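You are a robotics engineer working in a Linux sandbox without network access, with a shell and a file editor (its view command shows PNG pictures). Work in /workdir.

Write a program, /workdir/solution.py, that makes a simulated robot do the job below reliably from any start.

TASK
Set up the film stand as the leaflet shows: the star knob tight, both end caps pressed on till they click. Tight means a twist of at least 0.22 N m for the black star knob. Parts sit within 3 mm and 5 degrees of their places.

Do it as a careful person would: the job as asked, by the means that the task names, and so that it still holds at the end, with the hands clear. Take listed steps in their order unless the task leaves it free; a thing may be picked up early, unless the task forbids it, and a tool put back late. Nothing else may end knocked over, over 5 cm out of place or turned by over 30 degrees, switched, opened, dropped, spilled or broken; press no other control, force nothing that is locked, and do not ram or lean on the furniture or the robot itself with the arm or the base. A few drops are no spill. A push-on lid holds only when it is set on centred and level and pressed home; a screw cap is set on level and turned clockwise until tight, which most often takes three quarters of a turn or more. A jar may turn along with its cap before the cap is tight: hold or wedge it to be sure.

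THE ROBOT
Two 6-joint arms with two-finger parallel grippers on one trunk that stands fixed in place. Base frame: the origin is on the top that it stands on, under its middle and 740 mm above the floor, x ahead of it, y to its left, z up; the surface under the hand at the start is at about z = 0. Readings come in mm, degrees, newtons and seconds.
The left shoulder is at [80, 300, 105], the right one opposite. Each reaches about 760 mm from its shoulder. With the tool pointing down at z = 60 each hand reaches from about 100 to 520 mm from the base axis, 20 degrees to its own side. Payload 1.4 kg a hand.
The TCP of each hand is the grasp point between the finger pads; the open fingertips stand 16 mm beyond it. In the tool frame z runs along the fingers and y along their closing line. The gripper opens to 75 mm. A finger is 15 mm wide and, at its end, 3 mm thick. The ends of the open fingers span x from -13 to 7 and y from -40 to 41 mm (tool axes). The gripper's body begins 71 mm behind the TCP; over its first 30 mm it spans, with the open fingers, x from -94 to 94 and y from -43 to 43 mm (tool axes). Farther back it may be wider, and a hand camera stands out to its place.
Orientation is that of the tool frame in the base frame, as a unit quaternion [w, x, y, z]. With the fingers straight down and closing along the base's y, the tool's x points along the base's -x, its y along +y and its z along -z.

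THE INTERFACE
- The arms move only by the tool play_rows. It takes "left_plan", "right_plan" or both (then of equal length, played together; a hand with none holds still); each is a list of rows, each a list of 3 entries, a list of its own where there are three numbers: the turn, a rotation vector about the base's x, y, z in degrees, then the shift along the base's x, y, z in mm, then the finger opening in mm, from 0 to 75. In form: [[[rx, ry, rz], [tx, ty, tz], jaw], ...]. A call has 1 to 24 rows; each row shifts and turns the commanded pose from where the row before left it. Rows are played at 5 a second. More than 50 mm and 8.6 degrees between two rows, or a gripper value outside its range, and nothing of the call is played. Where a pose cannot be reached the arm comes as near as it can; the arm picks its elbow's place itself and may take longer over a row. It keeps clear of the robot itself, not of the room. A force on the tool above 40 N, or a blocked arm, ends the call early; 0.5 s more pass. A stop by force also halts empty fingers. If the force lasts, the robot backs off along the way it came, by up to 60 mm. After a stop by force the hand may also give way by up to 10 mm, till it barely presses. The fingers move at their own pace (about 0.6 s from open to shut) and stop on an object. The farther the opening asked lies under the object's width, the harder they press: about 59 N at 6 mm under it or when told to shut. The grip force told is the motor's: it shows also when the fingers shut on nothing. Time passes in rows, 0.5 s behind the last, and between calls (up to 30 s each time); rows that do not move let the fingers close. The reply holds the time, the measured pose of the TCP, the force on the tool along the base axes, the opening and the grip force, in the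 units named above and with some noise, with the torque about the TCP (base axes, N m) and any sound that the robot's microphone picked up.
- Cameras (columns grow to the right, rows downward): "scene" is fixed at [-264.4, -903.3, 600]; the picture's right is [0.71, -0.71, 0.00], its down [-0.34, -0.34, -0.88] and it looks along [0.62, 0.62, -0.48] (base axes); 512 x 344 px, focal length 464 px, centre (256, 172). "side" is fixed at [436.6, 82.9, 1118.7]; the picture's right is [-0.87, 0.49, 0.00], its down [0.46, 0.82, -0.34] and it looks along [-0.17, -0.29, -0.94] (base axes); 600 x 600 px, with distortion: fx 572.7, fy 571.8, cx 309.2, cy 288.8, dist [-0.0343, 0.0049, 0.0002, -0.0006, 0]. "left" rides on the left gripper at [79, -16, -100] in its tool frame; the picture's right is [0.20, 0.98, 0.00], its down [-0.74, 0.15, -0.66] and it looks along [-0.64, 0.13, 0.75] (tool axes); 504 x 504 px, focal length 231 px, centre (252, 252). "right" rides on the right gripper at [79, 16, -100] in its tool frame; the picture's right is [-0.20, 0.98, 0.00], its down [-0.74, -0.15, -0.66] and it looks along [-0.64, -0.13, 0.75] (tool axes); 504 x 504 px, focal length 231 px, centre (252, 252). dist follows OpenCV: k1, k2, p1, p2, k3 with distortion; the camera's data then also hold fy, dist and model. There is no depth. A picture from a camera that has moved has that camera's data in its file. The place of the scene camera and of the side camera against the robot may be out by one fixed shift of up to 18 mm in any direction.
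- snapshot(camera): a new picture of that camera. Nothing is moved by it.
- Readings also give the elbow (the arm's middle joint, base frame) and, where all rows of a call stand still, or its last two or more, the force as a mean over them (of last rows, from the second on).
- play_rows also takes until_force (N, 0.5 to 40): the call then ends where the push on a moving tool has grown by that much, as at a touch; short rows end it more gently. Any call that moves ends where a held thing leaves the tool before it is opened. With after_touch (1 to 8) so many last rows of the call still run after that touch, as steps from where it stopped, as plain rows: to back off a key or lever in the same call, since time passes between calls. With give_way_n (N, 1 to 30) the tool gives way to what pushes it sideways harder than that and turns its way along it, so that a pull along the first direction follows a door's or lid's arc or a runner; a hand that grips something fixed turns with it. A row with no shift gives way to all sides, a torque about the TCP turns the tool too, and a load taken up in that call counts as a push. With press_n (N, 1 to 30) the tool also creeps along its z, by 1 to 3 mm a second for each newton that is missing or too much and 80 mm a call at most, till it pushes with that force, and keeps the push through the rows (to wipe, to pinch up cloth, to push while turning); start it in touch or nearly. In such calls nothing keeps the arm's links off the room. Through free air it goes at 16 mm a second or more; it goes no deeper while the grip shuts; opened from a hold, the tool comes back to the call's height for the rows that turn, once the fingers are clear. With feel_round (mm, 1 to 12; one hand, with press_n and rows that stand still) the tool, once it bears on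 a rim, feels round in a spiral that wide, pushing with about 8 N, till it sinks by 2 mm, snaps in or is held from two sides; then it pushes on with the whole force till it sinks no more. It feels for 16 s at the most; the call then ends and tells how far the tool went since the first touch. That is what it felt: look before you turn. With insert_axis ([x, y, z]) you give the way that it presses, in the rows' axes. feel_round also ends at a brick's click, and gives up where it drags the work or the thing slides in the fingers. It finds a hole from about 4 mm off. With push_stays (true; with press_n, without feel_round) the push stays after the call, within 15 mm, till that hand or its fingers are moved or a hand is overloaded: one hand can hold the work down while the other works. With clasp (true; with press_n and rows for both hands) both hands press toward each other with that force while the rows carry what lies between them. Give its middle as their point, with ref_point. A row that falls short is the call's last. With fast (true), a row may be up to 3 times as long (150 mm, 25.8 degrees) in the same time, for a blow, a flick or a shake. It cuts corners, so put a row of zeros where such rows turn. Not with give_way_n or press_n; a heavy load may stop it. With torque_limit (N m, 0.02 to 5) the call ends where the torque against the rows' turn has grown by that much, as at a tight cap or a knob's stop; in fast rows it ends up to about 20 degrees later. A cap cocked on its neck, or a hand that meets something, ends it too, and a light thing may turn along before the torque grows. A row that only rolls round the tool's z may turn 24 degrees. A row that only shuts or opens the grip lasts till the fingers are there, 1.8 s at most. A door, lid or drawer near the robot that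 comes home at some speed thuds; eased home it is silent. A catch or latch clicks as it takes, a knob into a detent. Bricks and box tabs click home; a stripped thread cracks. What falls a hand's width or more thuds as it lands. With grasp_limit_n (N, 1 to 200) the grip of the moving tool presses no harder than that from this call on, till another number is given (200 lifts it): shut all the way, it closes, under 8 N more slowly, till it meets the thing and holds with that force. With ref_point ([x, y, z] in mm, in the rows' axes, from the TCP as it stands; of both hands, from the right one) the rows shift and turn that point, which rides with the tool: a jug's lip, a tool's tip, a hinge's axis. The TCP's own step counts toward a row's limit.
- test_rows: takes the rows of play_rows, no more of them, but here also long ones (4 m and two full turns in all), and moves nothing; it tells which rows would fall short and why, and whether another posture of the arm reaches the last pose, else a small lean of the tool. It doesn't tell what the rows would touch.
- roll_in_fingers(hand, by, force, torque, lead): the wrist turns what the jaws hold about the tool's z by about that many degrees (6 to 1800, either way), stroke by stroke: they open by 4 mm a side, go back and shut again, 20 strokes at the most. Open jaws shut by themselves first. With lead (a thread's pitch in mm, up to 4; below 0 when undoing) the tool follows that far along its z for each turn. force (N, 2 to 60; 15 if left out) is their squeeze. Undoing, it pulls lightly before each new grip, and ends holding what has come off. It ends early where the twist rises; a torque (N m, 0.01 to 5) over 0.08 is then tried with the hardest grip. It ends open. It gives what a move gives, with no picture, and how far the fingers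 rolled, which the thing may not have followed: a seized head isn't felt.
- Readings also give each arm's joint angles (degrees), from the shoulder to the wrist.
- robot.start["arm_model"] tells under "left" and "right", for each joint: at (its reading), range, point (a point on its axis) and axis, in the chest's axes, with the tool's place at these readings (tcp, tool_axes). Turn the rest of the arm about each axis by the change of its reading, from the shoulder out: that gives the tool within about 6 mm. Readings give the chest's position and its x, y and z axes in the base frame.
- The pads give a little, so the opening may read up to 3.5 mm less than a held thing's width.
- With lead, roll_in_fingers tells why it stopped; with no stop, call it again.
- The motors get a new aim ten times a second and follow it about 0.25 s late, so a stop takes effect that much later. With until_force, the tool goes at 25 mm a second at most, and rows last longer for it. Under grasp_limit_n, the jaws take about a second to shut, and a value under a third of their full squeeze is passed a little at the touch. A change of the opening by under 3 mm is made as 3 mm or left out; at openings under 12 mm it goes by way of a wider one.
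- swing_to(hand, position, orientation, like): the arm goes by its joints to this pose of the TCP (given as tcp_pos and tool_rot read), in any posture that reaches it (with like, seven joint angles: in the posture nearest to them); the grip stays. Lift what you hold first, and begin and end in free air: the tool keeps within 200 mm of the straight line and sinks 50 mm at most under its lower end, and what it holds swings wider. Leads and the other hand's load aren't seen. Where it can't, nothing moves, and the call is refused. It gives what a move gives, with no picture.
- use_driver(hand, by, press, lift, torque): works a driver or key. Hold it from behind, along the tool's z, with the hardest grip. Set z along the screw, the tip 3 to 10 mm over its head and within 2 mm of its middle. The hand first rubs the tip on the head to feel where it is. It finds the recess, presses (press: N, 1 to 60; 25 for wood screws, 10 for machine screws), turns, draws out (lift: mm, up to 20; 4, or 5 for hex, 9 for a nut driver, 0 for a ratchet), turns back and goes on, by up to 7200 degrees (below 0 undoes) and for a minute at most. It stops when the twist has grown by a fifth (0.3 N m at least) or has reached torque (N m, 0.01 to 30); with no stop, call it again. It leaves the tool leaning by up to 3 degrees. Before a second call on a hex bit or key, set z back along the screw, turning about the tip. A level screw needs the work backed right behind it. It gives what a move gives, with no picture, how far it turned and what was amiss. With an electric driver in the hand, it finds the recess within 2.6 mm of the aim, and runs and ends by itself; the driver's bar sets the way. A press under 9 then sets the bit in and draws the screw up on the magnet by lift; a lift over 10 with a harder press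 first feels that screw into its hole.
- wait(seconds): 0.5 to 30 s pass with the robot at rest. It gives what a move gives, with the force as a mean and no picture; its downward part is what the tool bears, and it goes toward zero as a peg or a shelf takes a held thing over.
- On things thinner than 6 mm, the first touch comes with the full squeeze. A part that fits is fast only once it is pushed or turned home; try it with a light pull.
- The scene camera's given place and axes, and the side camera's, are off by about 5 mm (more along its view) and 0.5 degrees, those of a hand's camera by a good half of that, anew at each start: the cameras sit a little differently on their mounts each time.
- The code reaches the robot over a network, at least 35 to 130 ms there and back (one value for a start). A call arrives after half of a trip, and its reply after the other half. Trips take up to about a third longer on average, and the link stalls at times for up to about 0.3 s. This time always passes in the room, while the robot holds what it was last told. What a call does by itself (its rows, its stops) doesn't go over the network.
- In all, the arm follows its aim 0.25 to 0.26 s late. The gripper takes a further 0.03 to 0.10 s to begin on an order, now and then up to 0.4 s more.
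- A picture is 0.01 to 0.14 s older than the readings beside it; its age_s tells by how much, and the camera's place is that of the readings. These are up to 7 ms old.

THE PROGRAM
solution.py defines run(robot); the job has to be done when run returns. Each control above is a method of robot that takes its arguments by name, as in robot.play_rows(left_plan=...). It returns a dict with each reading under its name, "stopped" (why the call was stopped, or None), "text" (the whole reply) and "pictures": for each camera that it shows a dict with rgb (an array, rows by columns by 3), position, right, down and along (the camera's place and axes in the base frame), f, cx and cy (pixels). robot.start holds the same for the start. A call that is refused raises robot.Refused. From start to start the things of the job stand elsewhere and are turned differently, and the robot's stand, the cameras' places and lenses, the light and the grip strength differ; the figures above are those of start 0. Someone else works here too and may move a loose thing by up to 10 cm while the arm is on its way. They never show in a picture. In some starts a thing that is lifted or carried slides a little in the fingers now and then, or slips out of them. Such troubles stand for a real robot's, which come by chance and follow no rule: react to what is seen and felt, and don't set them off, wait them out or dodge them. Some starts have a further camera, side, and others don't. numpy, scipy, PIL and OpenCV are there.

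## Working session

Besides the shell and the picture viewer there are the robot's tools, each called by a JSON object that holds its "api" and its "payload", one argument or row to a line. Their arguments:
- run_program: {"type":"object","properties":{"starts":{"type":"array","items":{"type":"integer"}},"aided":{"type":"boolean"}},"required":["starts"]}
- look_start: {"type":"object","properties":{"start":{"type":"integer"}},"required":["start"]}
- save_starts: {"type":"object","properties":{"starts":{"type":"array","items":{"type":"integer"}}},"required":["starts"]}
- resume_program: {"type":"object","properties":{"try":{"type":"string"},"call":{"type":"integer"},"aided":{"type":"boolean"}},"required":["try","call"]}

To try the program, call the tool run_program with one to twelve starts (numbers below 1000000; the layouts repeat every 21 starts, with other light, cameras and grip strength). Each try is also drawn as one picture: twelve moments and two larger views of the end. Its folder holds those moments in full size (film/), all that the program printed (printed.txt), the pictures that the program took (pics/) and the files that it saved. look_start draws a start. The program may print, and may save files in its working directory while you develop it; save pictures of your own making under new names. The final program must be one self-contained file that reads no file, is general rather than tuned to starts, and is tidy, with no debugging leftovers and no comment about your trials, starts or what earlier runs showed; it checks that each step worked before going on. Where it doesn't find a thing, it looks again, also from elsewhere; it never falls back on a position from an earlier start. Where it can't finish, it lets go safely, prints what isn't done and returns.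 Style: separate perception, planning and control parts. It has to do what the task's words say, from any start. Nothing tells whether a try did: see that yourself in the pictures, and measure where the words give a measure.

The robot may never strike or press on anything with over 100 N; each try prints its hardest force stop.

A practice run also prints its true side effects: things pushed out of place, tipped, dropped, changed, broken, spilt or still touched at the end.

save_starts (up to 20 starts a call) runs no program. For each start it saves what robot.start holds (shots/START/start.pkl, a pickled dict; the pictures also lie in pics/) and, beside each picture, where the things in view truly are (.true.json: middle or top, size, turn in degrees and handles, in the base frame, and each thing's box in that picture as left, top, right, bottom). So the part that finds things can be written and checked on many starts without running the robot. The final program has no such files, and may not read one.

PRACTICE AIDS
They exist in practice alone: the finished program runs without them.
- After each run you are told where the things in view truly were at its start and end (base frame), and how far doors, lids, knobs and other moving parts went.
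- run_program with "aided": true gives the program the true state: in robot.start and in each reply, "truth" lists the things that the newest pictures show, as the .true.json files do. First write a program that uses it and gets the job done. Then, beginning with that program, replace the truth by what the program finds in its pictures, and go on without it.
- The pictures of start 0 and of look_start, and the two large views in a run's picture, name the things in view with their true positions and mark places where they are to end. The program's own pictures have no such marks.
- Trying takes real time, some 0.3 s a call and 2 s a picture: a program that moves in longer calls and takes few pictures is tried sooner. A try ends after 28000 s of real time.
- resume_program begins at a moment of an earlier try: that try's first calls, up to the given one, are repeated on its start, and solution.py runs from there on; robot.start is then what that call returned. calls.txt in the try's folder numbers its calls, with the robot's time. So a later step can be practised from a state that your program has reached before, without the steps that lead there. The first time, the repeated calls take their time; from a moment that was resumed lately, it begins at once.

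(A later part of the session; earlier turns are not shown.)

```bash
cd /workdir && cat src/s4_scene.py
```

```text
# ======================================================================================
# Perception: calibration and the state of the table
# ======================================================================================

class Calibration:
    """A Kalman filter over the errors of both arms and the poses of some things.

    An arm's errors are six joint offsets, a shift of the whole arm and a nudge of its camera.
    The joint offsets turn the tool but do not shift it at the arm's home posture.
    """

    HOME = vec(0, 25, 72, 83, 0, 0)
    ARM_ERRORS = spread(1, 0.7, 0.7, 2.7, 1.5, 1.5, 2, 2.5, 2.5, 2.3, 2.3, 2.3, 0.25, 0.25, 0.25)
    PICTURE_ERRORS = spread(0.06, 0.08, 0.06, 0.06, 0.06, 0.06, 0.1, 0.1, 0.1, 0.1, 0.1, 0.1, 0.03, 0.03, 0.03)
    SHAPE_ERRORS = spread(0.2, 0.2, 0.2, 0.15, 0.15, 0.15)

    def __init__(self):
        self.errors = {hand: np.zeros(15) for hand in HANDS}
        self.things = []
        self.cov = block_diag(self.ARM_ERRORS, self.ARM_ERRORS)

    def offset(self, hand, errors):
        read, true = forward(hand, [self.HOME, self.HOME + errors[:6]])[:, :3, 3]
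        return shift(read - true + errors[6:9])

    def links(self, hand, joints, extra=0):
        """Where the arm's links truly are at these readings."""
        errors = self.errors[hand] + extra
        offset = self.offset(hand, errors)
        return [offset @ link for link in link_poses(hand, joints + errors[:6])]

    def tool(self, hand, joints):
        return self.links(hand, joints)[3]

    def joints(self, hand, poses, margin=2.0):
        """The readings at which the tool truly has these poses; NaN where out of reach."""
        errors = self.errors[hand]
        joints = solve_joints(hand, inverse(self.offset(hand, errors)) @ poses) - errors[:6]
        return within_limits(hand, joints, margin)

    def camera(self, picture, extra=0):
        mount = nudge(CAMERA_MOUNT[picture.hand], (self.errors[picture.hand] + extra)[9:])
        return self.links(picture.hand, picture.joints, extra)[3] @ mount

    def span(self, owner):
        if owner in HANDS:
            return slice(0, 15) if owner == "left" else slice(15, 30)
        first = 30 + 6 * self.things.index(owner)
        return slice(first, first + 6)

    def track(self, thing, cov):
        """Starts to follow a thing from its present pose: the stand for good, a part in place of the last."""
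        self.things = self.things[:1] + [thing]
        size = self.span(thing).start
        self.cov = block_diag(self.cov[:size, :size], cov)

    def slopes(self, picture, pose):
        """How a pose seems to move in a picture with each of the arm's errors."""
        camera = self.camera(picture)
        return np.array([difference(camera @ inverse(self.camera(picture, step)) @ pose, pose)
                         for step in np.eye(15) * 0.01]).T * 100

    def doubt(self, picture, pose, thing=None, in_hand=False):
        """How a pose as seen in a picture depends on the filter's state, and its covariance."""
        slopes = self.slopes(picture, pose)
        if in_hand:
            slopes[:, :9] = 0
        rows = np.zeros((6, len(self.cov)))
        rows[:, self.span(picture.hand)] = slopes
        if thing:
            rows[:, self.span(thing)] = np.eye(6)
        return rows, rows @ self.cov @ rows.T + slopes @ self.PICTURE_ERRORS @ slopes.T + self.SHAPE_ERRORS

    def learn(self, rows, cov, pose, fit):
        """Takes in a fit that was made from the prior (pose, cov), unless it is far-fetched."""
        step, weights = difference(fit.pose, pose), np.linalg.inv(cov)
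        if step @ weights @ step > 40:
            return False
        gain = self.cov @ rows.T @ weights
        change = gain @ step
        self.cov = self.cov - gain @ (cov - fit.cov) @ gain.T
        for hand in HANDS:
            self.errors[hand] += change[self.span(hand)]
        for thing in self.things:
            thing.pose = nudge(thing.pose, change[self.span(thing)])
        return True


def table_tone(pictures):
    """The table's greenness and warmth in a camera: the commonest tone among the pale greens."""
    tones = np.vstack([picture.tones[:220:4, ::4].reshape(-1, 3) for picture in pictures])
    tones = tones[(tones[:, 0] > np.log(70)) & (tones[:, 1] > 0.1) & (tones[:, 1] < 0.25), 1:]
    tone = np.median(tones, 0) if len(tones) else vec(0.155, 0.02)
    for _ in range(3):
        near = tones[np.all(np.abs(tones - tone) < (0.03, 0.06), 1)]
        tone = np.median(near, 0) if len(near) else tone
    return tone


class Scene:
    """What is known of the table: the stand, the leaflet, the wall, the parts and the free room."""

    def __init__(self):
        self.calibration = Calibration()
        self.tones = {}
        self.stand = self.leaflet = self.wall = None
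        self.things = []
        self.traces = []

    def view(self, picture, without=(), held=()):
        """A picture with all that may hide things in it; held things come as (kind, pose in the tool)."""
        tool, jaw = self.calibration.tool(picture.hand, picture.joints), round(picture.jaw)
        screens = [(fingers(jaw), tool, 1.2), (palm(jaw), tool, 2.0), (ROBOT_FEET, np.eye(4), 0.0)]
        screens += [(kind.shape, tool @ pose, 1.5) for kind, pose in held]
        if self.leaflet and self.leaflet not in without:
            screens.append((LEAFLET_BULK, self.leaflet.pose, 2.0))
        screens += [(thing.kind.shape, thing.pose, 1.0) for thing in [self.stand] + self.things
                    if thing and thing not in without]
        return View(picture, self.calibration.camera(picture), self.tones[picture.hand], screens)

    def calibrate_on_fingers(self, picture):
        tool, jaw = self.calibration.tool(picture.hand, picture.joints), round(picture.jaw, 1)
        view = View(picture, self.calibration.camera(picture), self.tones[picture.hand], [(palm(round(jaw)), tool, 2.0)])
        rows, cov = self.calibration.doubt(picture, tool, in_hand=True)
        fit = fit_pose(view, fingers(jaw), "black", tool, cov)
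        return fit.support > 0.5 and self.calibration.learn(rows, cov, tool, fit)

    def observe(self, picture, thing, held=()):
        """Refines a tracked thing and the calibration by a picture. Gives the fit if it is sound."""
        view = self.view(picture, without=[thing], held=held)
        if view.open_to(thing.inside).mean() < 0.1:
            return None
        rows, cov = self.calibration.doubt(picture, thing.pose, thing)
        fit = fit_pose(view, thing.kind.shape, thing.kind.colour, thing.pose, cov)
        if fit.support < 0.55 or fit.count < 25:
            return None
        seen = inverse(view.camera) @ fit.pose
        if not self.calibration.learn(rows, cov, thing.pose, fit):
            return None
        fit.pose = self.calibration.camera(picture) @ seen
        return fit

    def check(self, picture, thing, cov, height=0):
        """Fits a thing near its believed pose, or a height above it; None if too little of it can be seen."""
        view, pose = self.view(picture, without=[thing]), raised(thing.pose, height)
        fit = fit_pose(view, thing.kind.shape, thing.kind.colour, pose, cov + self.calibration.doubt(picture, pose)[1])
        return fit if fit.count >= 20 and fit.share > 0.3 else None

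    def see_on_post(self, picture, thing, depth):
        """The sound fits of a thing at its seat and at the top of its post, which is `depth` higher."""
        play = spread(0.6, 0.6, 4, 0.3, 0.3, 25 if thing.kind is KNOB else 0.5)
        fits = [self.check(picture, thing, play, height) for height in (0, depth)]
        return [fit for fit in fits if fit and fit.support > 0.55]

    def review(self, picture, but=None):
        """Corrects the places of the loose things near the camera, and forgets those that are gone."""
        for thing in [t for t in self.things if not t.fitted and t is not but]:
            if self.range_to(picture, thing.middle) > 330:
                continue
            fit = self.check(picture, thing, spread(3, 3, 0.3, 0.1, 0.1, 3 if thing.shows_yaw else 0.1))
            if fit and fit.share > 0.7 and fit.support > 0.65 and fit.quality > 0.3:
                thing.pose = fit.pose
                self.settle(thing)
            elif fit and fit.share > 0.7 and fit.support < 0.45 and fit.tint < 0.12:
                self.lose(thing, thing.place)

    def lose(self, thing, where):
        """Notes that a thing's place is no longer known, and where to look for it first."""
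        self.things = [other for other in self.things if other is not thing]
        self.traces.append(where)

    def see_load(self, picture, kind, pose):
        """Finds a held thing near its believed pose in the tool, or farther off if it has slid."""
        view, tool = self.view(picture), self.calibration.tool(picture.hand, picture.joints)
        axes = block_diag(tool[:3, :3], tool[:3, :3])
        doubt = self.calibration.doubt(picture, tool @ pose, in_hand=True)[1]
        firm, slid = (fit_pose(view, kind.shape, kind.colour, tool @ pose, axes @ play @ axes.T + doubt)
                      for play in (spread(1.5, 0.3, 1.5, 0.4, 1.5, 0.4), spread(6, 0.5, 6, 1, 8, 1)))
        fit = slid if slid.support > firm.support + 0.1 else firm
        return fit if fit.support > 0.5 else None

    def sight(self, picture, points, without=()):
        """How well a picture shows each point, from 0 to 1."""
        view = self.view(picture, without)
        return view.open_to(points) * np.minimum(1, (280 / norm(points - view.camera[:3, 3])) ** 2)

    def find_stand(self, pictures):
        """Tries each patch of blue as the stand, and calibrates both arms on the best."""
        best = Fit(None, None)
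        for picture in pictures:
            view = self.view(picture)
            count, labels = cv2.connectedComponents(cv2.erode(view.mask("blue"), None).astype(np.uint8))
            for label in np.flatnonzero(np.bincount(labels.ravel())[1:] > 1200) + 1:
                points = view.ground(np.argwhere(labels == label)[::5, ::-1].astype(float), 11)
                middle, sides, yaw = cv2.minAreaRect(points[:, :2].astype(np.float32))
                if not (90 < min(sides) < 170 and 170 < max(sides) < 290 and norm(vec(*middle)) < 750):
                    continue
                for half_turn in (0, 180):
                    pose = shift(*middle, 0) @ turn(2, yaw + half_turn + 90 * (sides[0] > sides[1]))
                    cov = self.calibration.doubt(picture, pose)[1] + spread(8, 8, 1, 0.1, 0.1, 3)
                    fit = fit_pose(view, STAND.shape, "blue", pose, cov)
                    if fit.quality * fit.share > best.quality * best.share:
                        best, best_picture = fit, picture
        if best.quality * best.share < 0.45:
            return False
        self.stand = Thing(STAND, shift(*best.pose[:2, 3], 0) @ turn(2, heading(best.pose[:, 0])))
        self.calibration.track(self.stand, spread(15, 15, 0.2, 0.05, 0.05, 3))
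        for picture in sorted(pictures, key=lambda p: (p is not best_picture, self.range_to(p, self.stand.place))):
            if self.view(picture, [self.stand]).open_to(apply(self.stand.pose, STAND.shape.corners[:8])).mean() > 0.45:
                self.observe(picture, self.stand)
        return True

    def range_to(self, picture, point):
        return norm(self.calibration.camera(picture)[:3, 3] - point)

    def find_leaflet(self, pictures):
        """The leaflet stands behind the stand; its paper must fill the board in all pictures."""
        views = [self.view(picture) for picture in pictures]
        spans = np.linspace(-0.98, 0.98, 12), np.linspace(0.02, 0.98, 9)
        board = np.array([(210 * u, -96 + 139 * v, 265 * v) for u in spans[0] for v in spans[1]])
        fringe = np.array([(u, -96 + 139 * v, 265 * v) for u in (-228, 228) for v in spans[1]]
                          + [(210 * u, y, z) for u in spans[0] for y, z in ((-112, 0), (52, 280))])

        def agreement(poses):
            total = 0
            for view in views:
                paper = cv2.morphologyEx(view.mask("paper"), cv2.MORPH_CLOSE, np.ones((9, 9)))[:260] * 2 - 1
                paper = cv2.copyMakeBorder(paper[1:, 1:], 1, 1, 1, 1, cv2.BORDER_CONSTANT)
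                total = total + sample(paper, view.pixels(apply(poses, board))).mean(1)
                total = total - 0.5 * sample(np.maximum(paper, 0), view.pixels(apply(poses, fringe))).mean(1)
            return total

        pose, random = self.stand.pose @ shift(260, 0, 0) @ turn(2, -90), np.random.default_rng(0)
        for scatter in (60, 25, 10, 4):
            poses = np.array([nudge(pose, step * scatter * vec(1, 1, 0, 0, 0, 0.15))
                              for step in random.standard_normal((500, 6))] + [pose])
            pose = poses[agreement(poses).argmax()]
        fits = [fit_pose(view, LEAFLET.shape, "paper", pose, spread(6, 6, 1, 0.3, 0.3, 1.5)) for view in views]
        fits = [fit for fit in fits if fit.quality > 0.35 and fit.share > 0.4]
        step = np.median([difference(fit.pose, pose) for fit in fits] or np.zeros((1, 6)), 0)
        self.leaflet = Thing(LEAFLET, nudge(pose, step * vec(1, 1, 0, 0, 0, 1)))

    def seeds(self, view, kind):
        """Places where a patch of a kind's colour, not yet accounted for, suggests such a thing."""
        pixels = np.argwhere(cv2.morphologyEx(view.mask(kind.colour), cv2.MORPH_OPEN, np.ones((2, 2)))[::2, ::2])
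        pixels = pixels[:, ::-1] * 2.0
        points = view.ground(pixels, kind.height * 0.6)
        near = (norm(points - view.camera[:3, 3]) < 700) & self.near_table(points)
        pixels, points = pixels[near], points[near]
        keep = view.open_to(points) & view.open_to(view.ground(pixels, 0.3 * kind.height + 13))
        patches = np.zeros(view.picture.rgb.shape[:2], np.uint8)[::2, ::2].copy()
        patches[tuple(pixels[keep, ::-1].astype(int).T // 2)] = 1
        count, labels = cv2.connectedComponents(patches)
        for label in range(1, count):
            patch = np.argwhere(labels == label)[:, ::-1] * 2.0
            if len(patch) < 4:
                continue
            middle = view.ground(patch.mean(0), kind.height * 0.6)
            outline = view.pixels(kind.shape.corners + middle * (1, 1, 0))
            ratio = 4 * len(patch) / cv2.contourArea(cv2.convexHull(outline.astype(np.float32)))
            if 0.25 < ratio < 1.7:
                yield view.ground(patch, kind.height * 0.6)
            elif 1.7 <= ratio < 8:
                groups = kmeans2(patch, patch[np.linspace(0, len(patch) - 1, round(ratio)).astype(int)], minit="matrix")[1]
                yield from (view.ground(patch[groups == group], kind.height * 0.6) for group in np.unique(groups))

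    def near_table(self, points):
        """Within the arms' reach and this side of the wall."""
        reach = np.min([norm((points - arm_base(hand))[..., :2]) for hand in HANDS], 0)
        return (reach < 780) & (points[..., 0] > -120) & (self.wall_distance(points) > 10)

    def wall_distance(self, points):
        return self.wall - points @ self.stand.pose[:3, 0]

    def floor_height(self, thing):
        """The height of what a thing rests on: a post, the plate, the holder, the tie bar or the table."""
        if thing.bottom > 80:
            return thing.bottom
        floors = {STAND: 12.0, HOLDER: 12.0, TIE_BAR: 10.0} if thing.upright else {STAND: 12.0}
        for other in [self.stand] + self.things:
            if other.kind in floors and other.kind is not thing.kind and not other.fitted:
                x, y, _ = apply(inverse(other.pose), thing.middle)
                if other.kind.shape.solids[0].distance(vec(x, y, 5)) < 0:
                    return floors[other.kind]
        return 0.0

    def settle(self, thing):
        """Sets a thing's pose to the nearest in which it can rest."""
        rest = min(thing.kind.rests, key=lambda pose: abs(pose[2, 2] - thing.pose[2, 2]))
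        yaw = heading(thing.pose[:, 0] if abs(rest[2, 2]) > 0.9 else thing.pose[:, 2])
        rested = Thing(thing.kind, turn(2, yaw) @ rest)
        thing.pose = shift(*(thing.middle - rested.middle)[:2], self.floor_height(thing)) @ rested.pose

    def guesses(self, kind, points):
        """Poses, with their covariances, in which a thing may rest where the points are."""
        middle = points.mean(0) * (1, 1, 0)
        yaw = heading(np.linalg.svd(points[:, :2] - middle[:2], full_matrices=False)[2][0])
        doubt = 4 + 0.2 * max(kind.shape.radius, kind.height / 2)
        for rest in kind.rests:
            thing = Thing(kind, shift(middle) @ turn(2, yaw) @ rest)
            yield (raised(thing.pose, self.floor_height(thing)),
                   spread(doubt, doubt, 2.5, 0.3, 0.3, 20 if thing.shows_yaw else 0.3))

    def confirm(self, kind, pose, views):
        """Follows a guess through the views, nearest first. Gives the thing, rated by its best views."""
        thing, marks, weights = Thing(kind, pose), [0.0], [600.0 ** -2 / 4]
        cov = spread(3, 3, 2, 0.3, 0.3, 4 if thing.shows_yaw else 0.3)
        for view in sorted(views, key=lambda v: norm(v.camera[:3, 3] - pose[:3, 3])):
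            if len(marks) > 5 or view.open_to(thing.inside).mean() < 0.6:
                continue
            blur = self.calibration.doubt(view.picture, thing.pose)[1] * 0.3 + spread(1, 1, 0.5, 0.1, 0.1, 0.3)
            fit = fit_pose(view, kind.shape, kind.colour, thing.pose, cov + blur)
            marks.append(fit.quality)
            weights.append(norm(view.camera[:3, 3] - pose[:3, 3]) ** -2)
            if fit.quality > 0.5:
                gain = cov @ np.linalg.inv(cov + blur)
                thing.pose = nudge(thing.pose, gain @ difference(fit.pose, thing.pose))
                cov = cov - gain @ (cov + blur - fit.cov) @ gain.T
        afloat = abs(thing.bottom - self.floor_height(thing))
        thing.quality = np.average(marks, weights=weights) - 0.012 * afloat - 0.05 * (not thing.upright)
        return thing

    def candidates(self, kind, fresh, views):
        found = []
        for view in fresh:
            for points in self.seeds(view, kind):
                for pose, cov in self.guesses(kind, points):
                    if any(norm(t.middle - Thing(kind, pose).middle) < 15 and t.quality > 0.65 for t in found):
                        continue
                    fit = fit_pose(view, kind.shape, kind.colour, pose, cov)
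                    if fit.quality > 0.5 and fit.share > 0.5 and not any(
                            norm(t.place - fit.pose[:3, 3]) < 4 for t in found):
                        found.append(self.confirm(kind, fit.pose, views))
        return found

    def missing(self):
        return [kind for kind in LOOSE_KINDS if sum(t.kind is kind for t in self.things) < kind.count]

    def find_parts(self, fresh, pictures=None):
        """Looks in the fresh pictures for all that is missing, and confirms it in all the pictures.

        What is found first hides its pixels from a second round.
        """
        pictures = pictures or fresh
        for least in (0.62, 0.5)[:2 * bool(self.missing())]:
            views = [self.view(picture) for picture in pictures]
            found = [thing for kind in self.missing() for thing in self.candidates(kind, views[-len(fresh):], views)]
            for thing in sorted(found, key=lambda t: -t.quality):
                if thing.quality < least or thing.kind not in self.missing() or any(map(thing.overlaps, self.things)):
                    continue
                if any(other.kind.colour == thing.kind.colour for other in self.things):
                    thing = self.confirm(thing.kind, thing.pose, [self.view(picture) for picture in pictures])
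                if thing.quality > least:
                    self.things.append(thing)
            for thing in self.things:
                if not thing.fitted:
                    self.settle(thing)

    def map_table(self, pictures):
        """Notes where bare table is seen, and from that how far off the wall is."""
        self.cells = np.stack(np.meshgrid(np.arange(-150, 950, 5.0), np.arange(-900, 900, 5.0), [0.0],
                                          indexing="ij"), -1)[:, :, 0]
        self.bare = np.zeros(self.cells.shape[:2], bool)
        for picture in pictures:
            view = self.view(picture)
            seen = sample(cv2.erode(view.mask("table"), None), view.pixels(self.cells)) > 0.9
            seen &= (norm(self.cells - view.camera[:3, 3]) < 800) & picture.inside(view.pixels(self.cells))
            self.bare |= seen
        patches = ndimage.label(ndimage.binary_opening(self.bare, iterations=2))[0]
        main = patches == np.bincount(patches[patches > 0]).argmax()
        self.wall = np.percentile(self.cells[main] @ self.stand.pose[:3, 0], 99.8)
```

```bash
cd /workdir && cat src/s6_control.py
```

```text
# ======================================================================================
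# Control: moving one arm
# ======================================================================================

class Stuck(Exception):
    """The job can't be finished."""


class Setback(Exception):
    """A step did not go as planned; it may be tried again after a fresh look."""


class Slip(Setback):
    """A held thing has left the fingers."""


def pose_of(position, rotation):
    pose = shift(vec(*position))
    pose[:3, :3] = rotation.as_matrix()
    return pose


def camera_of(data):
    return pose_of(data["position"], Rotation.from_matrix(np.array([data["right"], data["down"], data["along"]]).T))


class Arm:
    """Moves one arm. All moves start from the readings, so that what the joints give is made up."""

    def __init__(self, robot, hand, calibration):
        self.robot, self.hand, self.calibration = robot, hand, calibration
        self.load, self.clicked = None, False
        self.read(robot.start)
        self.jaw, self.lens = self.width, robot.start["pictures"][hand]
        self.mount = inverse(self.reading) @ camera_of(self.lens)

    def read(self, reply):
        w, x, y, z = reply[f"{self.hand}_tool_rot"]
        self.reading = pose_of(reply[f"{self.hand}_tcp_pos"], Rotation.from_quat([x, y, z, w]))
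        self.joints = solve_joints(self.hand, self.reading)
        self.width, self.twist = reply[f"{self.hand}_gripper_width"], reply[f"{self.hand}_moment"][2]
        self.clicked |= any(sound in reply["text"] for sound in ("snap", "click"))
        self.stopped = reply.get("stopped")

    @property
    def tool(self):
        return self.calibration.tool(self.hand, self.joints)

    def picture(self, reply=None):
        data = (reply or self.robot.snapshot(camera=self.hand))["pictures"][self.hand]
        return Picture(self.hand, data, solve_joints(self.hand, camera_of(data) @ inverse(self.mount)), self.width)

    def blank_picture(self, joints):
        """Stands in for the picture that the camera would take in another posture."""
        return Picture(self.hand, self.lens, joints, self.width)

    def send(self, rows, **options):
        try:
            self.read(self.robot.play_rows(**{f"{self.hand}_plan": rows}, **options))
        except self.robot.Refused as refusal:
            raise Setback(f"a move of the {self.hand} arm was refused ({refusal})") from refusal

    def play(self, poses, rest=1, start=None, **options):
        """Plays rows through poses as the readings give them. Tells whether nothing stopped it.

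        A hand that is held by the work names its own start: what it gives way by must not be made up.
        The elbow is moved the more slowly the more it is stretched.
        """
        rows, still = [], [[0, 0, 0], [0, 0, 0], float(min(self.jaw, 75))]
        poses = np.array([self.reading if start is None else start] + poses)
        elbows = np.nan_to_num(solve_joints(self.hand, poses)[:, 2])
        for k in range(1, len(poses)):
            step, (least, most) = difference(poses[k], poses[k - 1]), sorted(elbows[k - 1:k + 1])
            parts = int(max(norm(step[:3]) / 49, norm(step[3:]) / 8.5, (most - least) / max(1.5, least / 5 - 4.8))) + 1
            rows += [[(step[3:] / parts).tolist(), (step[:3] / parts).tolist(), still[2]]] * parts
        rows += [still] * rest
        for first in range(0, len(rows), 24):
            self.send(rows[first:first + 24], **options)
            stopped = self.stopped
            if self.load and self.width < self.load.width - 4:
                self.send([still] * 3)
                self.load.width = self.width
                if self.width < 5:
                    raise Slip(f"the {self.load.thing.kind.name} slipped out of the fingers")
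            if stopped:
                return False
        return True

    def follow(self, postures):
        """Goes through free air from posture to posture, more slowly with a load."""
        poses, stride = [], 28.0 if self.load else 42.0
        for a, b in zip([self.joints] + postures, postures):
            line = forward(self.hand, np.linspace(a, b, 60))
            steps = np.abs([difference(after, before) for before, after in zip(line, line[1:])])
            length = np.r_[0, np.cumsum(np.maximum(norm(steps[:, :3]) / stride, norm(steps[:, 3:]) / 8))]
            shares = np.interp(np.linspace(0, length[-1], int(length[-1]) + 2), length, np.linspace(0, 1, 60))
            poses += list(forward(self.hand, a + np.r_[shares[1:], 1][:, None] * (b - a)))
        if not self.play(poses, rest=0):
            raise Setback(f"the {self.hand} arm was stopped on its way")
        if norm(self.reading[:3, 3] - poses[-1][:3, 3]) > 15:
            raise Setback(f"the {self.hand} arm fell short")

    def reaches(self, pose):
        return np.isfinite(self.calibration.joints(self.hand, pose, margin=-1.0)).all()

    def as_read(self, pose):
        if not self.reaches(pose):
            raise Setback(f"a pose is out of the {self.hand} arm's reach")
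        return forward(self.hand, self.calibration.joints(self.hand, pose, margin=-1.0))

    def glide(self, pose, stride=15.0, **options):
        """Moves the tool straight to a true pose. Tells whether nothing stopped it."""
        step = difference(self.as_read(pose), self.reading)
        count = int(max(norm(step[:3]) / stride, norm(step[3:]) / 6)) + 1
        return self.play([nudge(self.reading, step * k / count) for k in range(1, count + 1)], **options)

    def leave(self, away, **options):
        """Shifts the tool by a vector, or by as much of it as the arm can."""
        poses = [shift(share * away) @ self.tool for share in np.linspace(1, 0.05, 20)]
        pose = next(filter(self.reaches, poses), None)
        if pose is not None:
            self.glide(pose, **options)

    def trace(self, poses, **options):
        """Moves the tool through true poses. Tells whether nothing stopped it."""
        return self.play([self.as_read(pose) for pose in poses], **options)

    def press(self, force, **options):
        self.play([], rest=8, press_n=force, insert_axis=[0, 0, -1], **options)

    def grip(self, jaw):
        self.jaw = jaw
        self.play([], rest=2)
```

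```bash
cd /workdir && cat src/s7_task.py
```

```text
# ======================================================================================
# The task
# ======================================================================================

class Job:
    HOVER, ATTEMPTS = 11, 8
    STROKE, THREAD_LEAD, THREAD_START, TIGHT = 120, 1.5, 8, 0.45

    def __init__(self, robot):
        self.robot, self.scene = robot, Scene()
        self.calibration, self.planner = self.scene.calibration, Planner(self.scene)
        self.arms = {hand: Arm(robot, hand, self.calibration) for hand in HANDS}

    # ---------------------------------------------------------------- moving

    def go(self, arm, posture):
        """Takes an arm through free air to a posture, once the other one is at rest."""
        for other in self.arms.values():
            if other is not arm and np.abs(other.joints - self.planner.rests[other.hand]).max() > 4:
                self.rest(other)
        self.travel(arm, posture)

    def travel(self, arm, posture):
        route = self.planner.route(arm.hand, arm.joints, posture, arm.jaw, arm.load)
        if not route:
            raise Setback(f"the {arm.hand} arm has no free way")
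        arm.follow(route)

    def rest(self, arm):
        self.travel(arm, self.planner.rests[arm.hand])

    def go_above(self, arm, option):
        self.go(arm, self.calibration.joints(arm.hand, shift(option.away) @ option.pose, margin=-1.0))

    # ---------------------------------------------------------------- looking round

    def draw_in(self, arm, picture):
        """Takes a hand from its start up to its perch, clear of the stand's posts and the leaflet."""
        red, green, blue = np.moveaxis(picture.rgb[:200].astype(float), -1, 0)
        if ((blue > 1.55 * red) & (blue > 1.15 * green)).mean() > 0.1:
            arm.glide(raised(arm.tool, np.clip(153 - arm.tool[2, 3], 0, 35)))
        else:
            arm.glide(shift(-50, 28 * HANDS[arm.hand], 0) @ arm.tool)
        arm.follow([perch(arm.joints[0], arm.joints[5])])
        arm.jaw = 10.0
        arm.follow([perch(0, HANDS[arm.hand] * 90)])

    def sweep(self, arm, stops):
        """Pictures from the perch; each stop is a yaw and a roll of the hand toward the other arm."""
        pictures, inward = [], -HANDS[arm.hand]
        for yaw, roll in stops:
            posture = perch(inward * yaw, inward * roll)
            if self.scene.wall is None:
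                arm.follow([posture])
            elif self.planner.gaps(arm.hand, posture[None], arm.jaw) > 20:
                self.travel(arm, posture)
            else:
                continue
            pictures.append(arm.picture())
        return pictures

    def survey(self):
        """Looks over the table between the arms first, and outward once it is known where the wall is."""
        scene, pictures = self.scene, []
        first = {hand: arm.picture(self.robot.start) for hand, arm in self.arms.items()}
        for hand, arm in self.arms.items():
            self.draw_in(arm, first[hand])
        for hand, arm in self.arms.items():
            own = self.sweep(arm, ((0, -90), (25, -90), (50, -90), (75, -90), (60, 90), (35, 90), (10, 90)))
            scene.tones[hand] = table_tone(own)
            scene.calibrate_on_fingers(first[hand])
            pictures += own
        if not scene.find_stand(pictures):
            for arm in self.arms.values():
                pictures += self.sweep(arm, ((45, 0), (20, 45), (20, -45), (0, -110), (0, 110), (0, 0)))
            if not scene.find_stand(pictures):
                raise Stuck("the stand was not found")
        scene.find_leaflet(pictures)
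        scene.map_table(pictures)
        self.planner.choose_rests()
        for arm in self.arms.values():
            pictures += self.sweep(arm, ((-15, 90), (-40, 90), (-65, 90), (-25, -90)))
            self.rest(arm)
        scene.map_table(pictures)
        scene.find_parts(pictures)
        self.search(pictures)

    def look_at(self, points, weights, without=()):
        """Takes the picture that shows most of the weighted points."""
        blanks = [arm.blank_picture(joints) for hand, arm in self.arms.items() for joints in self.planner.lookouts(hand)]
        for blank in self.planner.best_views(blanks, points, weights, without):
            arm = self.arms[blank.hand]
            if np.abs(arm.joints - blank.joints).max() > 4 and self.planner.route(
                    arm.hand, arm.joints, blank.joints, arm.jaw):
                self.go(arm, blank.joints)
                return arm.picture()
        raise Setback("there is no place to look from")

    def search(self, pictures=(), most=12):
        """Looks for missing parts: first where they were lost, then where the table was seen least."""
        scene, pictures = self.scene, list(pictures)
        points = scene.cells[::6, ::6].reshape(-1, 3) + 10 * UP
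        points = points[scene.near_table(points)]
        reach = np.min([norm(points - arm_base(hand)) for hand in HANDS], 0)
        weights = np.clip((720 - reach) / 100, 0, 1)
        weights *= 0.03 + sum(np.exp(-(norm((points - trace)[:, :2]) / 130) ** 2) for trace in scene.traces)
        for picture in pictures:
            weights *= 1 - 0.9 * scene.sight(picture, points)
        for _ in range(most):
            if set(scene.missing()) <= {HOLDER}:
                break
            pictures.append(self.look_at(points, weights))
            weights *= 1 - 0.9 * scene.sight(pictures[-1], points)
            scene.review(pictures[-1])
            scene.find_parts(pictures[-1:], pictures)
        scene.traces.clear()

    def loose(self, kind):
        """The parts of a kind that are still to be fitted."""
        def known():
            return [thing for thing in self.scene.things if thing.kind is kind and not thing.fitted]

        if self.scene.traces or not known():
            self.search(most=16)
        if not known():
            raise Stuck(f"the {kind.name} was not found")
        return known()

    # ---------------------------------------------------------------- taking and leaving

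    def take(self, arm, thing, option):
        """Looks at a thing from above and again from close by, grips it and lifts it."""
        kind, hold = thing.kind, inverse(thing.pose) @ option.pose
        self.planner.failed_picks.append(option.pose)
        arm.jaw = kind.opening
        self.go_above(arm, option)
        self.calibration.track(thing, spread(6, 6, 0.3, 0.1, 0.1, 4 if thing.shows_yaw else 0.1))
        picture = arm.picture()
        if not self.scene.observe(picture, thing):
            self.scene.lose(thing, thing.place)
            raise Setback(f"the {kind.name} is not where it was")
        self.scene.review(picture, but=thing)
        cost = self.planner.rate_picks(arm.hand, thing, (thing.pose @ hold)[None], option.away)
        if self.scene.traces or np.isinf(cost):
            raise Setback(f"the {kind.name} can't be taken as planned")
        arm.glide(shift(0.36 * option.away) @ thing.pose @ hold)
        self.scene.observe(arm.picture(), thing)
        arm.glide(thing.pose @ hold, stride=5, until_force=12)
        if norm(difference(arm.tool, thing.pose @ hold)[:3]) < 5:
            arm.grip(0.0)
        if all(abs(arm.width - width) > 6 for width, _ in kind.grips):
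            arm.grip(kind.opening)
            self.scene.lose(thing, thing.place)
            raise Setback(f"the fingers did not get the {kind.name}")
        pose = inverse(arm.tool) @ thing.pose
        arm.load = Load(thing, shift(0, -apply(pose, UP * hold[2, 3])[1], 0) @ pose, arm.width)
        arm.clicked = False
        self.scene.things.remove(thing)
        self.planner.failed_picks.clear()
        arm.leave(option.away)

    def find_load(self, arm, picture):
        """Updates how the held thing sits in the fingers. Tells whether it was seen."""
        fit = self.scene.see_load(picture, arm.load.thing.kind, arm.load.pose)
        if fit:
            arm.load.pose = inverse(self.calibration.tool(arm.hand, picture.joints)) @ fit.pose
        return bool(fit)

    def tool_for(self, arm, goal):
        """The tool's pose that brings the held thing to a goal, turned no more than it has to be."""
        spin = heading((inverse(goal) @ arm.tool @ arm.load.pose)[:, 0])
        if arm.load.thing.kind is TIE_BAR:
            spin -= wrap(spin, 180)
        return goal @ turn(2, spin) @ inverse(arm.load.pose)

    def let_go(self, arm, pose, lift):
        thing, arm.load = arm.load.thing, None
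        arm.grip(thing.kind.opening)
        thing.pose = pose
        self.scene.things.append(thing)
        arm.leave(UP * lift)

    def set_down(self, arm, seat, option):
        """Puts the held thing on the table."""
        thing = arm.load.thing
        self.go_above(arm, option)
        self.find_load(arm, arm.picture())
        goal = self.tool_for(arm, seat.pose)
        arm.glide(raised(goal, 10), rest=0)
        arm.glide(raised(goal, -2), stride=4, until_force=8)
        self.let_go(arm, arm.tool @ arm.load.pose, self.planner.PICK_LIFT)
        self.scene.settle(thing)

    # ---------------------------------------------------------------- fitting

    def aim(self, arm, step):
        """Looks at the held thing and the stand together. Gives the tool's pose that seats the thing."""
        picture = arm.picture()
        if not self.find_load(arm, picture):
            raise Setback(f"the {step.kind.name} can't be made out in the fingers")
        stand = self.scene.observe(picture, self.scene.stand, held=[(step.kind, arm.load.pose)])
        self.find_load(arm, picture)
        return self.tool_for(arm, (stand or self.scene.stand).pose @ step.pose)

    def sunk(self, arm, step, seated):
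        """How far the held thing's foot is below the top of its post."""
        return step.depth + seated[2, 3] - arm.tool[2, 3]

    def find_post(self, arm, step):
        """Lowers the held thing onto its post. Gives the tool's pose that seats it.

        A touch on the post's top tells how far off the camera judged the thing's distance to be.
        If making up for that does not help, the hand feels round for the hole.
        """
        arm.glide(raised(self.aim(arm, step), step.depth + 7))
        seated = self.aim(arm, step)
        for attempt in range(3):
            for height in (4.5, 2.5):
                arm.glide(raised(seated, step.depth + height), rest=0)
            arm.glide(raised(seated, step.depth - 8), stride=2, until_force=8)
            if attempt == 2 and self.sunk(arm, step, seated) < 4.5:
                arm.press(5, feel_round=5)
                seated = shift(*(arm.tool - seated)[:2, 3], 0) @ seated
            sunk = self.sunk(arm, step, seated)
            if self.start_thread(arm) if step.kind is KNOB else sunk > 4.5:
                return seated
            ray = apply(arm.tool, arm.load.pose[:3, 3] - CAMERA_MOUNT[arm.hand][:3, 3]) - arm.tool[:3, 3]
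            if attempt == 0:
                seated = shift(ray / ray[2] * -np.clip(sunk, -2.5, 2.5)) @ seated
            arm.glide(raised(seated, step.depth + 7), stride=5)
        raise Setback(f"the {step.kind.name} does not go on its post")

    def start_thread(self, arm):
        """Turns the knob under a light push, then tries it with a light pull. Tells whether it holds."""
        start, axis = arm.tool, (arm.tool @ arm.load.pose)[:3, 3]
        arc = turned(start, axis, np.linspace(0, self.STROKE, 17))
        arm.trace(arc[1:], press_n=5, insert_axis=[0, 0, -1], torque_limit=0.4)
        low = arm.tool
        arm.glide(raised(low, 9), stride=3, until_force=8)
        if arm.tool[2, 3] - low[2, 3] < 4:
            return True
        arm.trace([raised(pose, 6) for pose in arc[::-1]])
        return False

    def tighten(self, arm, step, seated):
        """Screws the knob down stroke by stroke, until the twist has grown well beyond that of free turning."""
        axis, free_twists = (self.scene.stand.pose @ step.pose)[:3, 3], [0.0]
        load, arm.load = arm.load, None
        for stroke in range(30):
            start = raised(seated, max(0.0, self.THREAD_START - stroke * self.THREAD_LEAD * self.STROKE / 360))
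            arc = turned(start, axis, np.linspace(0, self.STROKE, 17))
            arm.grip(64)
            arm.trace(arc[::-1])
            arm.grip(0.0)
            if abs(arm.width - load.width) > 8:
                break
            if arm.trace(arc[1:], torque_limit=0.2):
                free_twists.append(arm.twist)
                continue
            angle = wrap(heading(start[:, 0]) - heading(arm.tool[:, 0]))
            arc = [arm.as_read(pose) for pose in turned(start, axis, np.arange(angle, self.STROKE + 4, 4))]
            for before, after in zip(arc, arc[1:]):
                arm.play([after], rest=3, start=before)
                if arm.twist > self.TIGHT + np.median(free_twists):
                    arm.load = load
                    return
        arm.grip(64)
        raise Stuck("the knob does not get tight")

    def press_home(self, arm, seated):
        """Presses a cap on, harder each time, until it clicks."""
        arm.glide(seated, stride=4, until_force=8)
        for force in (12, 17, 22):
            if not arm.clicked:
                arm.press(force)
        if not arm.clicked:
            raise Setback("the cap does not click")

    def is_down(self, step, thing, picture=None):
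        """Tells by sight, from elsewhere too if need be, whether a part has gone down to its seat.

        If it has not, it is noted as lying on top of its post, or as lost.
        """
        weights, fits = np.ones(len(thing.inside)), []
        for _ in range(3):
            picture = picture or self.look_at(thing.inside, weights, [thing])
            fits += self.scene.see_on_post(picture, thing, step.depth)
            if any(abs(fit.pose[2, 3] - thing.place[2]) < 3 for fit in fits):
                return True
            weights *= 1 - 0.9 * self.scene.sight(picture, thing.inside, [thing])
            picture = None
        high = [fit for fit in fits if fit.pose[2, 3] > step.post[2] - 30]
        if high:
            thing.pose = max(high, key=lambda fit: fit.support).pose
            self.scene.settle(thing)
        else:
            self.scene.lose(thing, thing.place)
        return False

    def fit(self, step):
        """Does one step of the leaflet, by way of the table if no single grip will do."""
        seat = Seat(self.scene.stand.pose @ step.pose, step.depth + self.HOVER, step.slide,
                    twist=self.STROKE * (step.kind is KNOB), most_tilt=32)
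        for _ in range(6):
            way = self.planner.next_transfer(self.loose(step.kind), seat)
            if not way:
                break
            arm = self.arms[way.hand]
            self.take(arm, way.thing, way.pick)
            if way.seat is not seat:
                self.set_down(arm, way.seat, way.place)
                continue
            self.go_above(arm, way.place)
            seated = self.find_post(arm, step)
            if step.kind is KNOB:
                self.tighten(arm, step, way.place.pose)
            elif step.kind is CAP:
                self.press_home(arm, seated)
            else:
                drop = seat.rise - way.place.away[2]
                arm.glide(raised(seated, min(drop, step.depth - self.sunk(arm, step, seated))), stride=5, until_force=8)
            self.let_go(arm, self.scene.stand.pose @ step.pose, self.sunk(arm, step, seated) + self.HOVER)
            way.thing.fitted = self.is_down(step, way.thing, arm.picture())
            if not way.thing.fitted:
                raise Setback(f"the {step.kind.name} is not seen in its place")
            return
        raise Setback(f"there is no way to bring the {step.kind.name} to its place")

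    # ---------------------------------------------------------------- setbacks and the end

    def recover(self):
        """Gets the hands empty and up from the table."""
        for arm in self.arms.values():
            if arm.load and arm.width < 5:
                self.scene.lose(arm.load.thing, arm.tool[:3, 3])
                arm.load = None
            if not arm.load and not arm.jaw:
                arm.grip(min(75.0, arm.width + 15))
            if arm.tool[2, 3] < 170:
                arm.leave(UP * 40, until_force=15)
            way = arm.load and self.planner.set_aside(arm.hand, arm.load)
            if way:
                self.set_down(arm, *way)

    def fell_into_place(self, step):
        """Looks on the post for a part that was lost over it. The knob and the caps need more than to fall there."""
        thing = Thing(step.kind, self.scene.stand.pose @ step.pose)
        nearest = min((norm((trace - thing.place)[:2]) for trace in self.scene.traces), default=0)
        if step.kind in self.scene.missing() and nearest < 50:
            self.scene.things.append(thing)
            thing.fitted = self.is_down(step, thing) and step.kind not in (KNOB, CAP)
        return thing.fitted

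    def insist(self, step):
        for attempt in range(self.ATTEMPTS):
            try:
                if attempt:
                    self.recover()
                if not (attempt and self.fell_into_place(step)):
                    self.fit(step)
                return
            except Setback as setback:
                print(f"Setback: {setback}.")
        raise Stuck(f"the {step.kind.name} could not be fitted")

    def withdraw(self):
        """Leaves nothing in the hands and takes them clear. What finds no free place is lowered where it is."""
        for _ in range(4):
            try:
                self.recover()
                for arm in self.arms.values():
                    if arm.load:
                        arm.glide(raised(arm.tool, 15 - arm.tool[2, 3]), stride=5, until_force=8)
                        self.let_go(arm, arm.tool @ arm.load.pose, self.planner.PICK_LIFT)
                    self.rest(arm)
                return
            except Setback as setback:
                print(f"Setback: {setback}.")


def run(robot):
    job, steps = Job(robot), list(STEPS)
    try:
        job.survey()
        while steps:
            job.insist(steps[0])
            steps.pop(0)
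    except (Stuck, Setback) as trouble:
        print(f"Can't finish: {trouble}. Not fitted: {', '.join(step.kind.name for step in steps)}.")
    if job.scene.wall is not None:
        job.withdraw()
```

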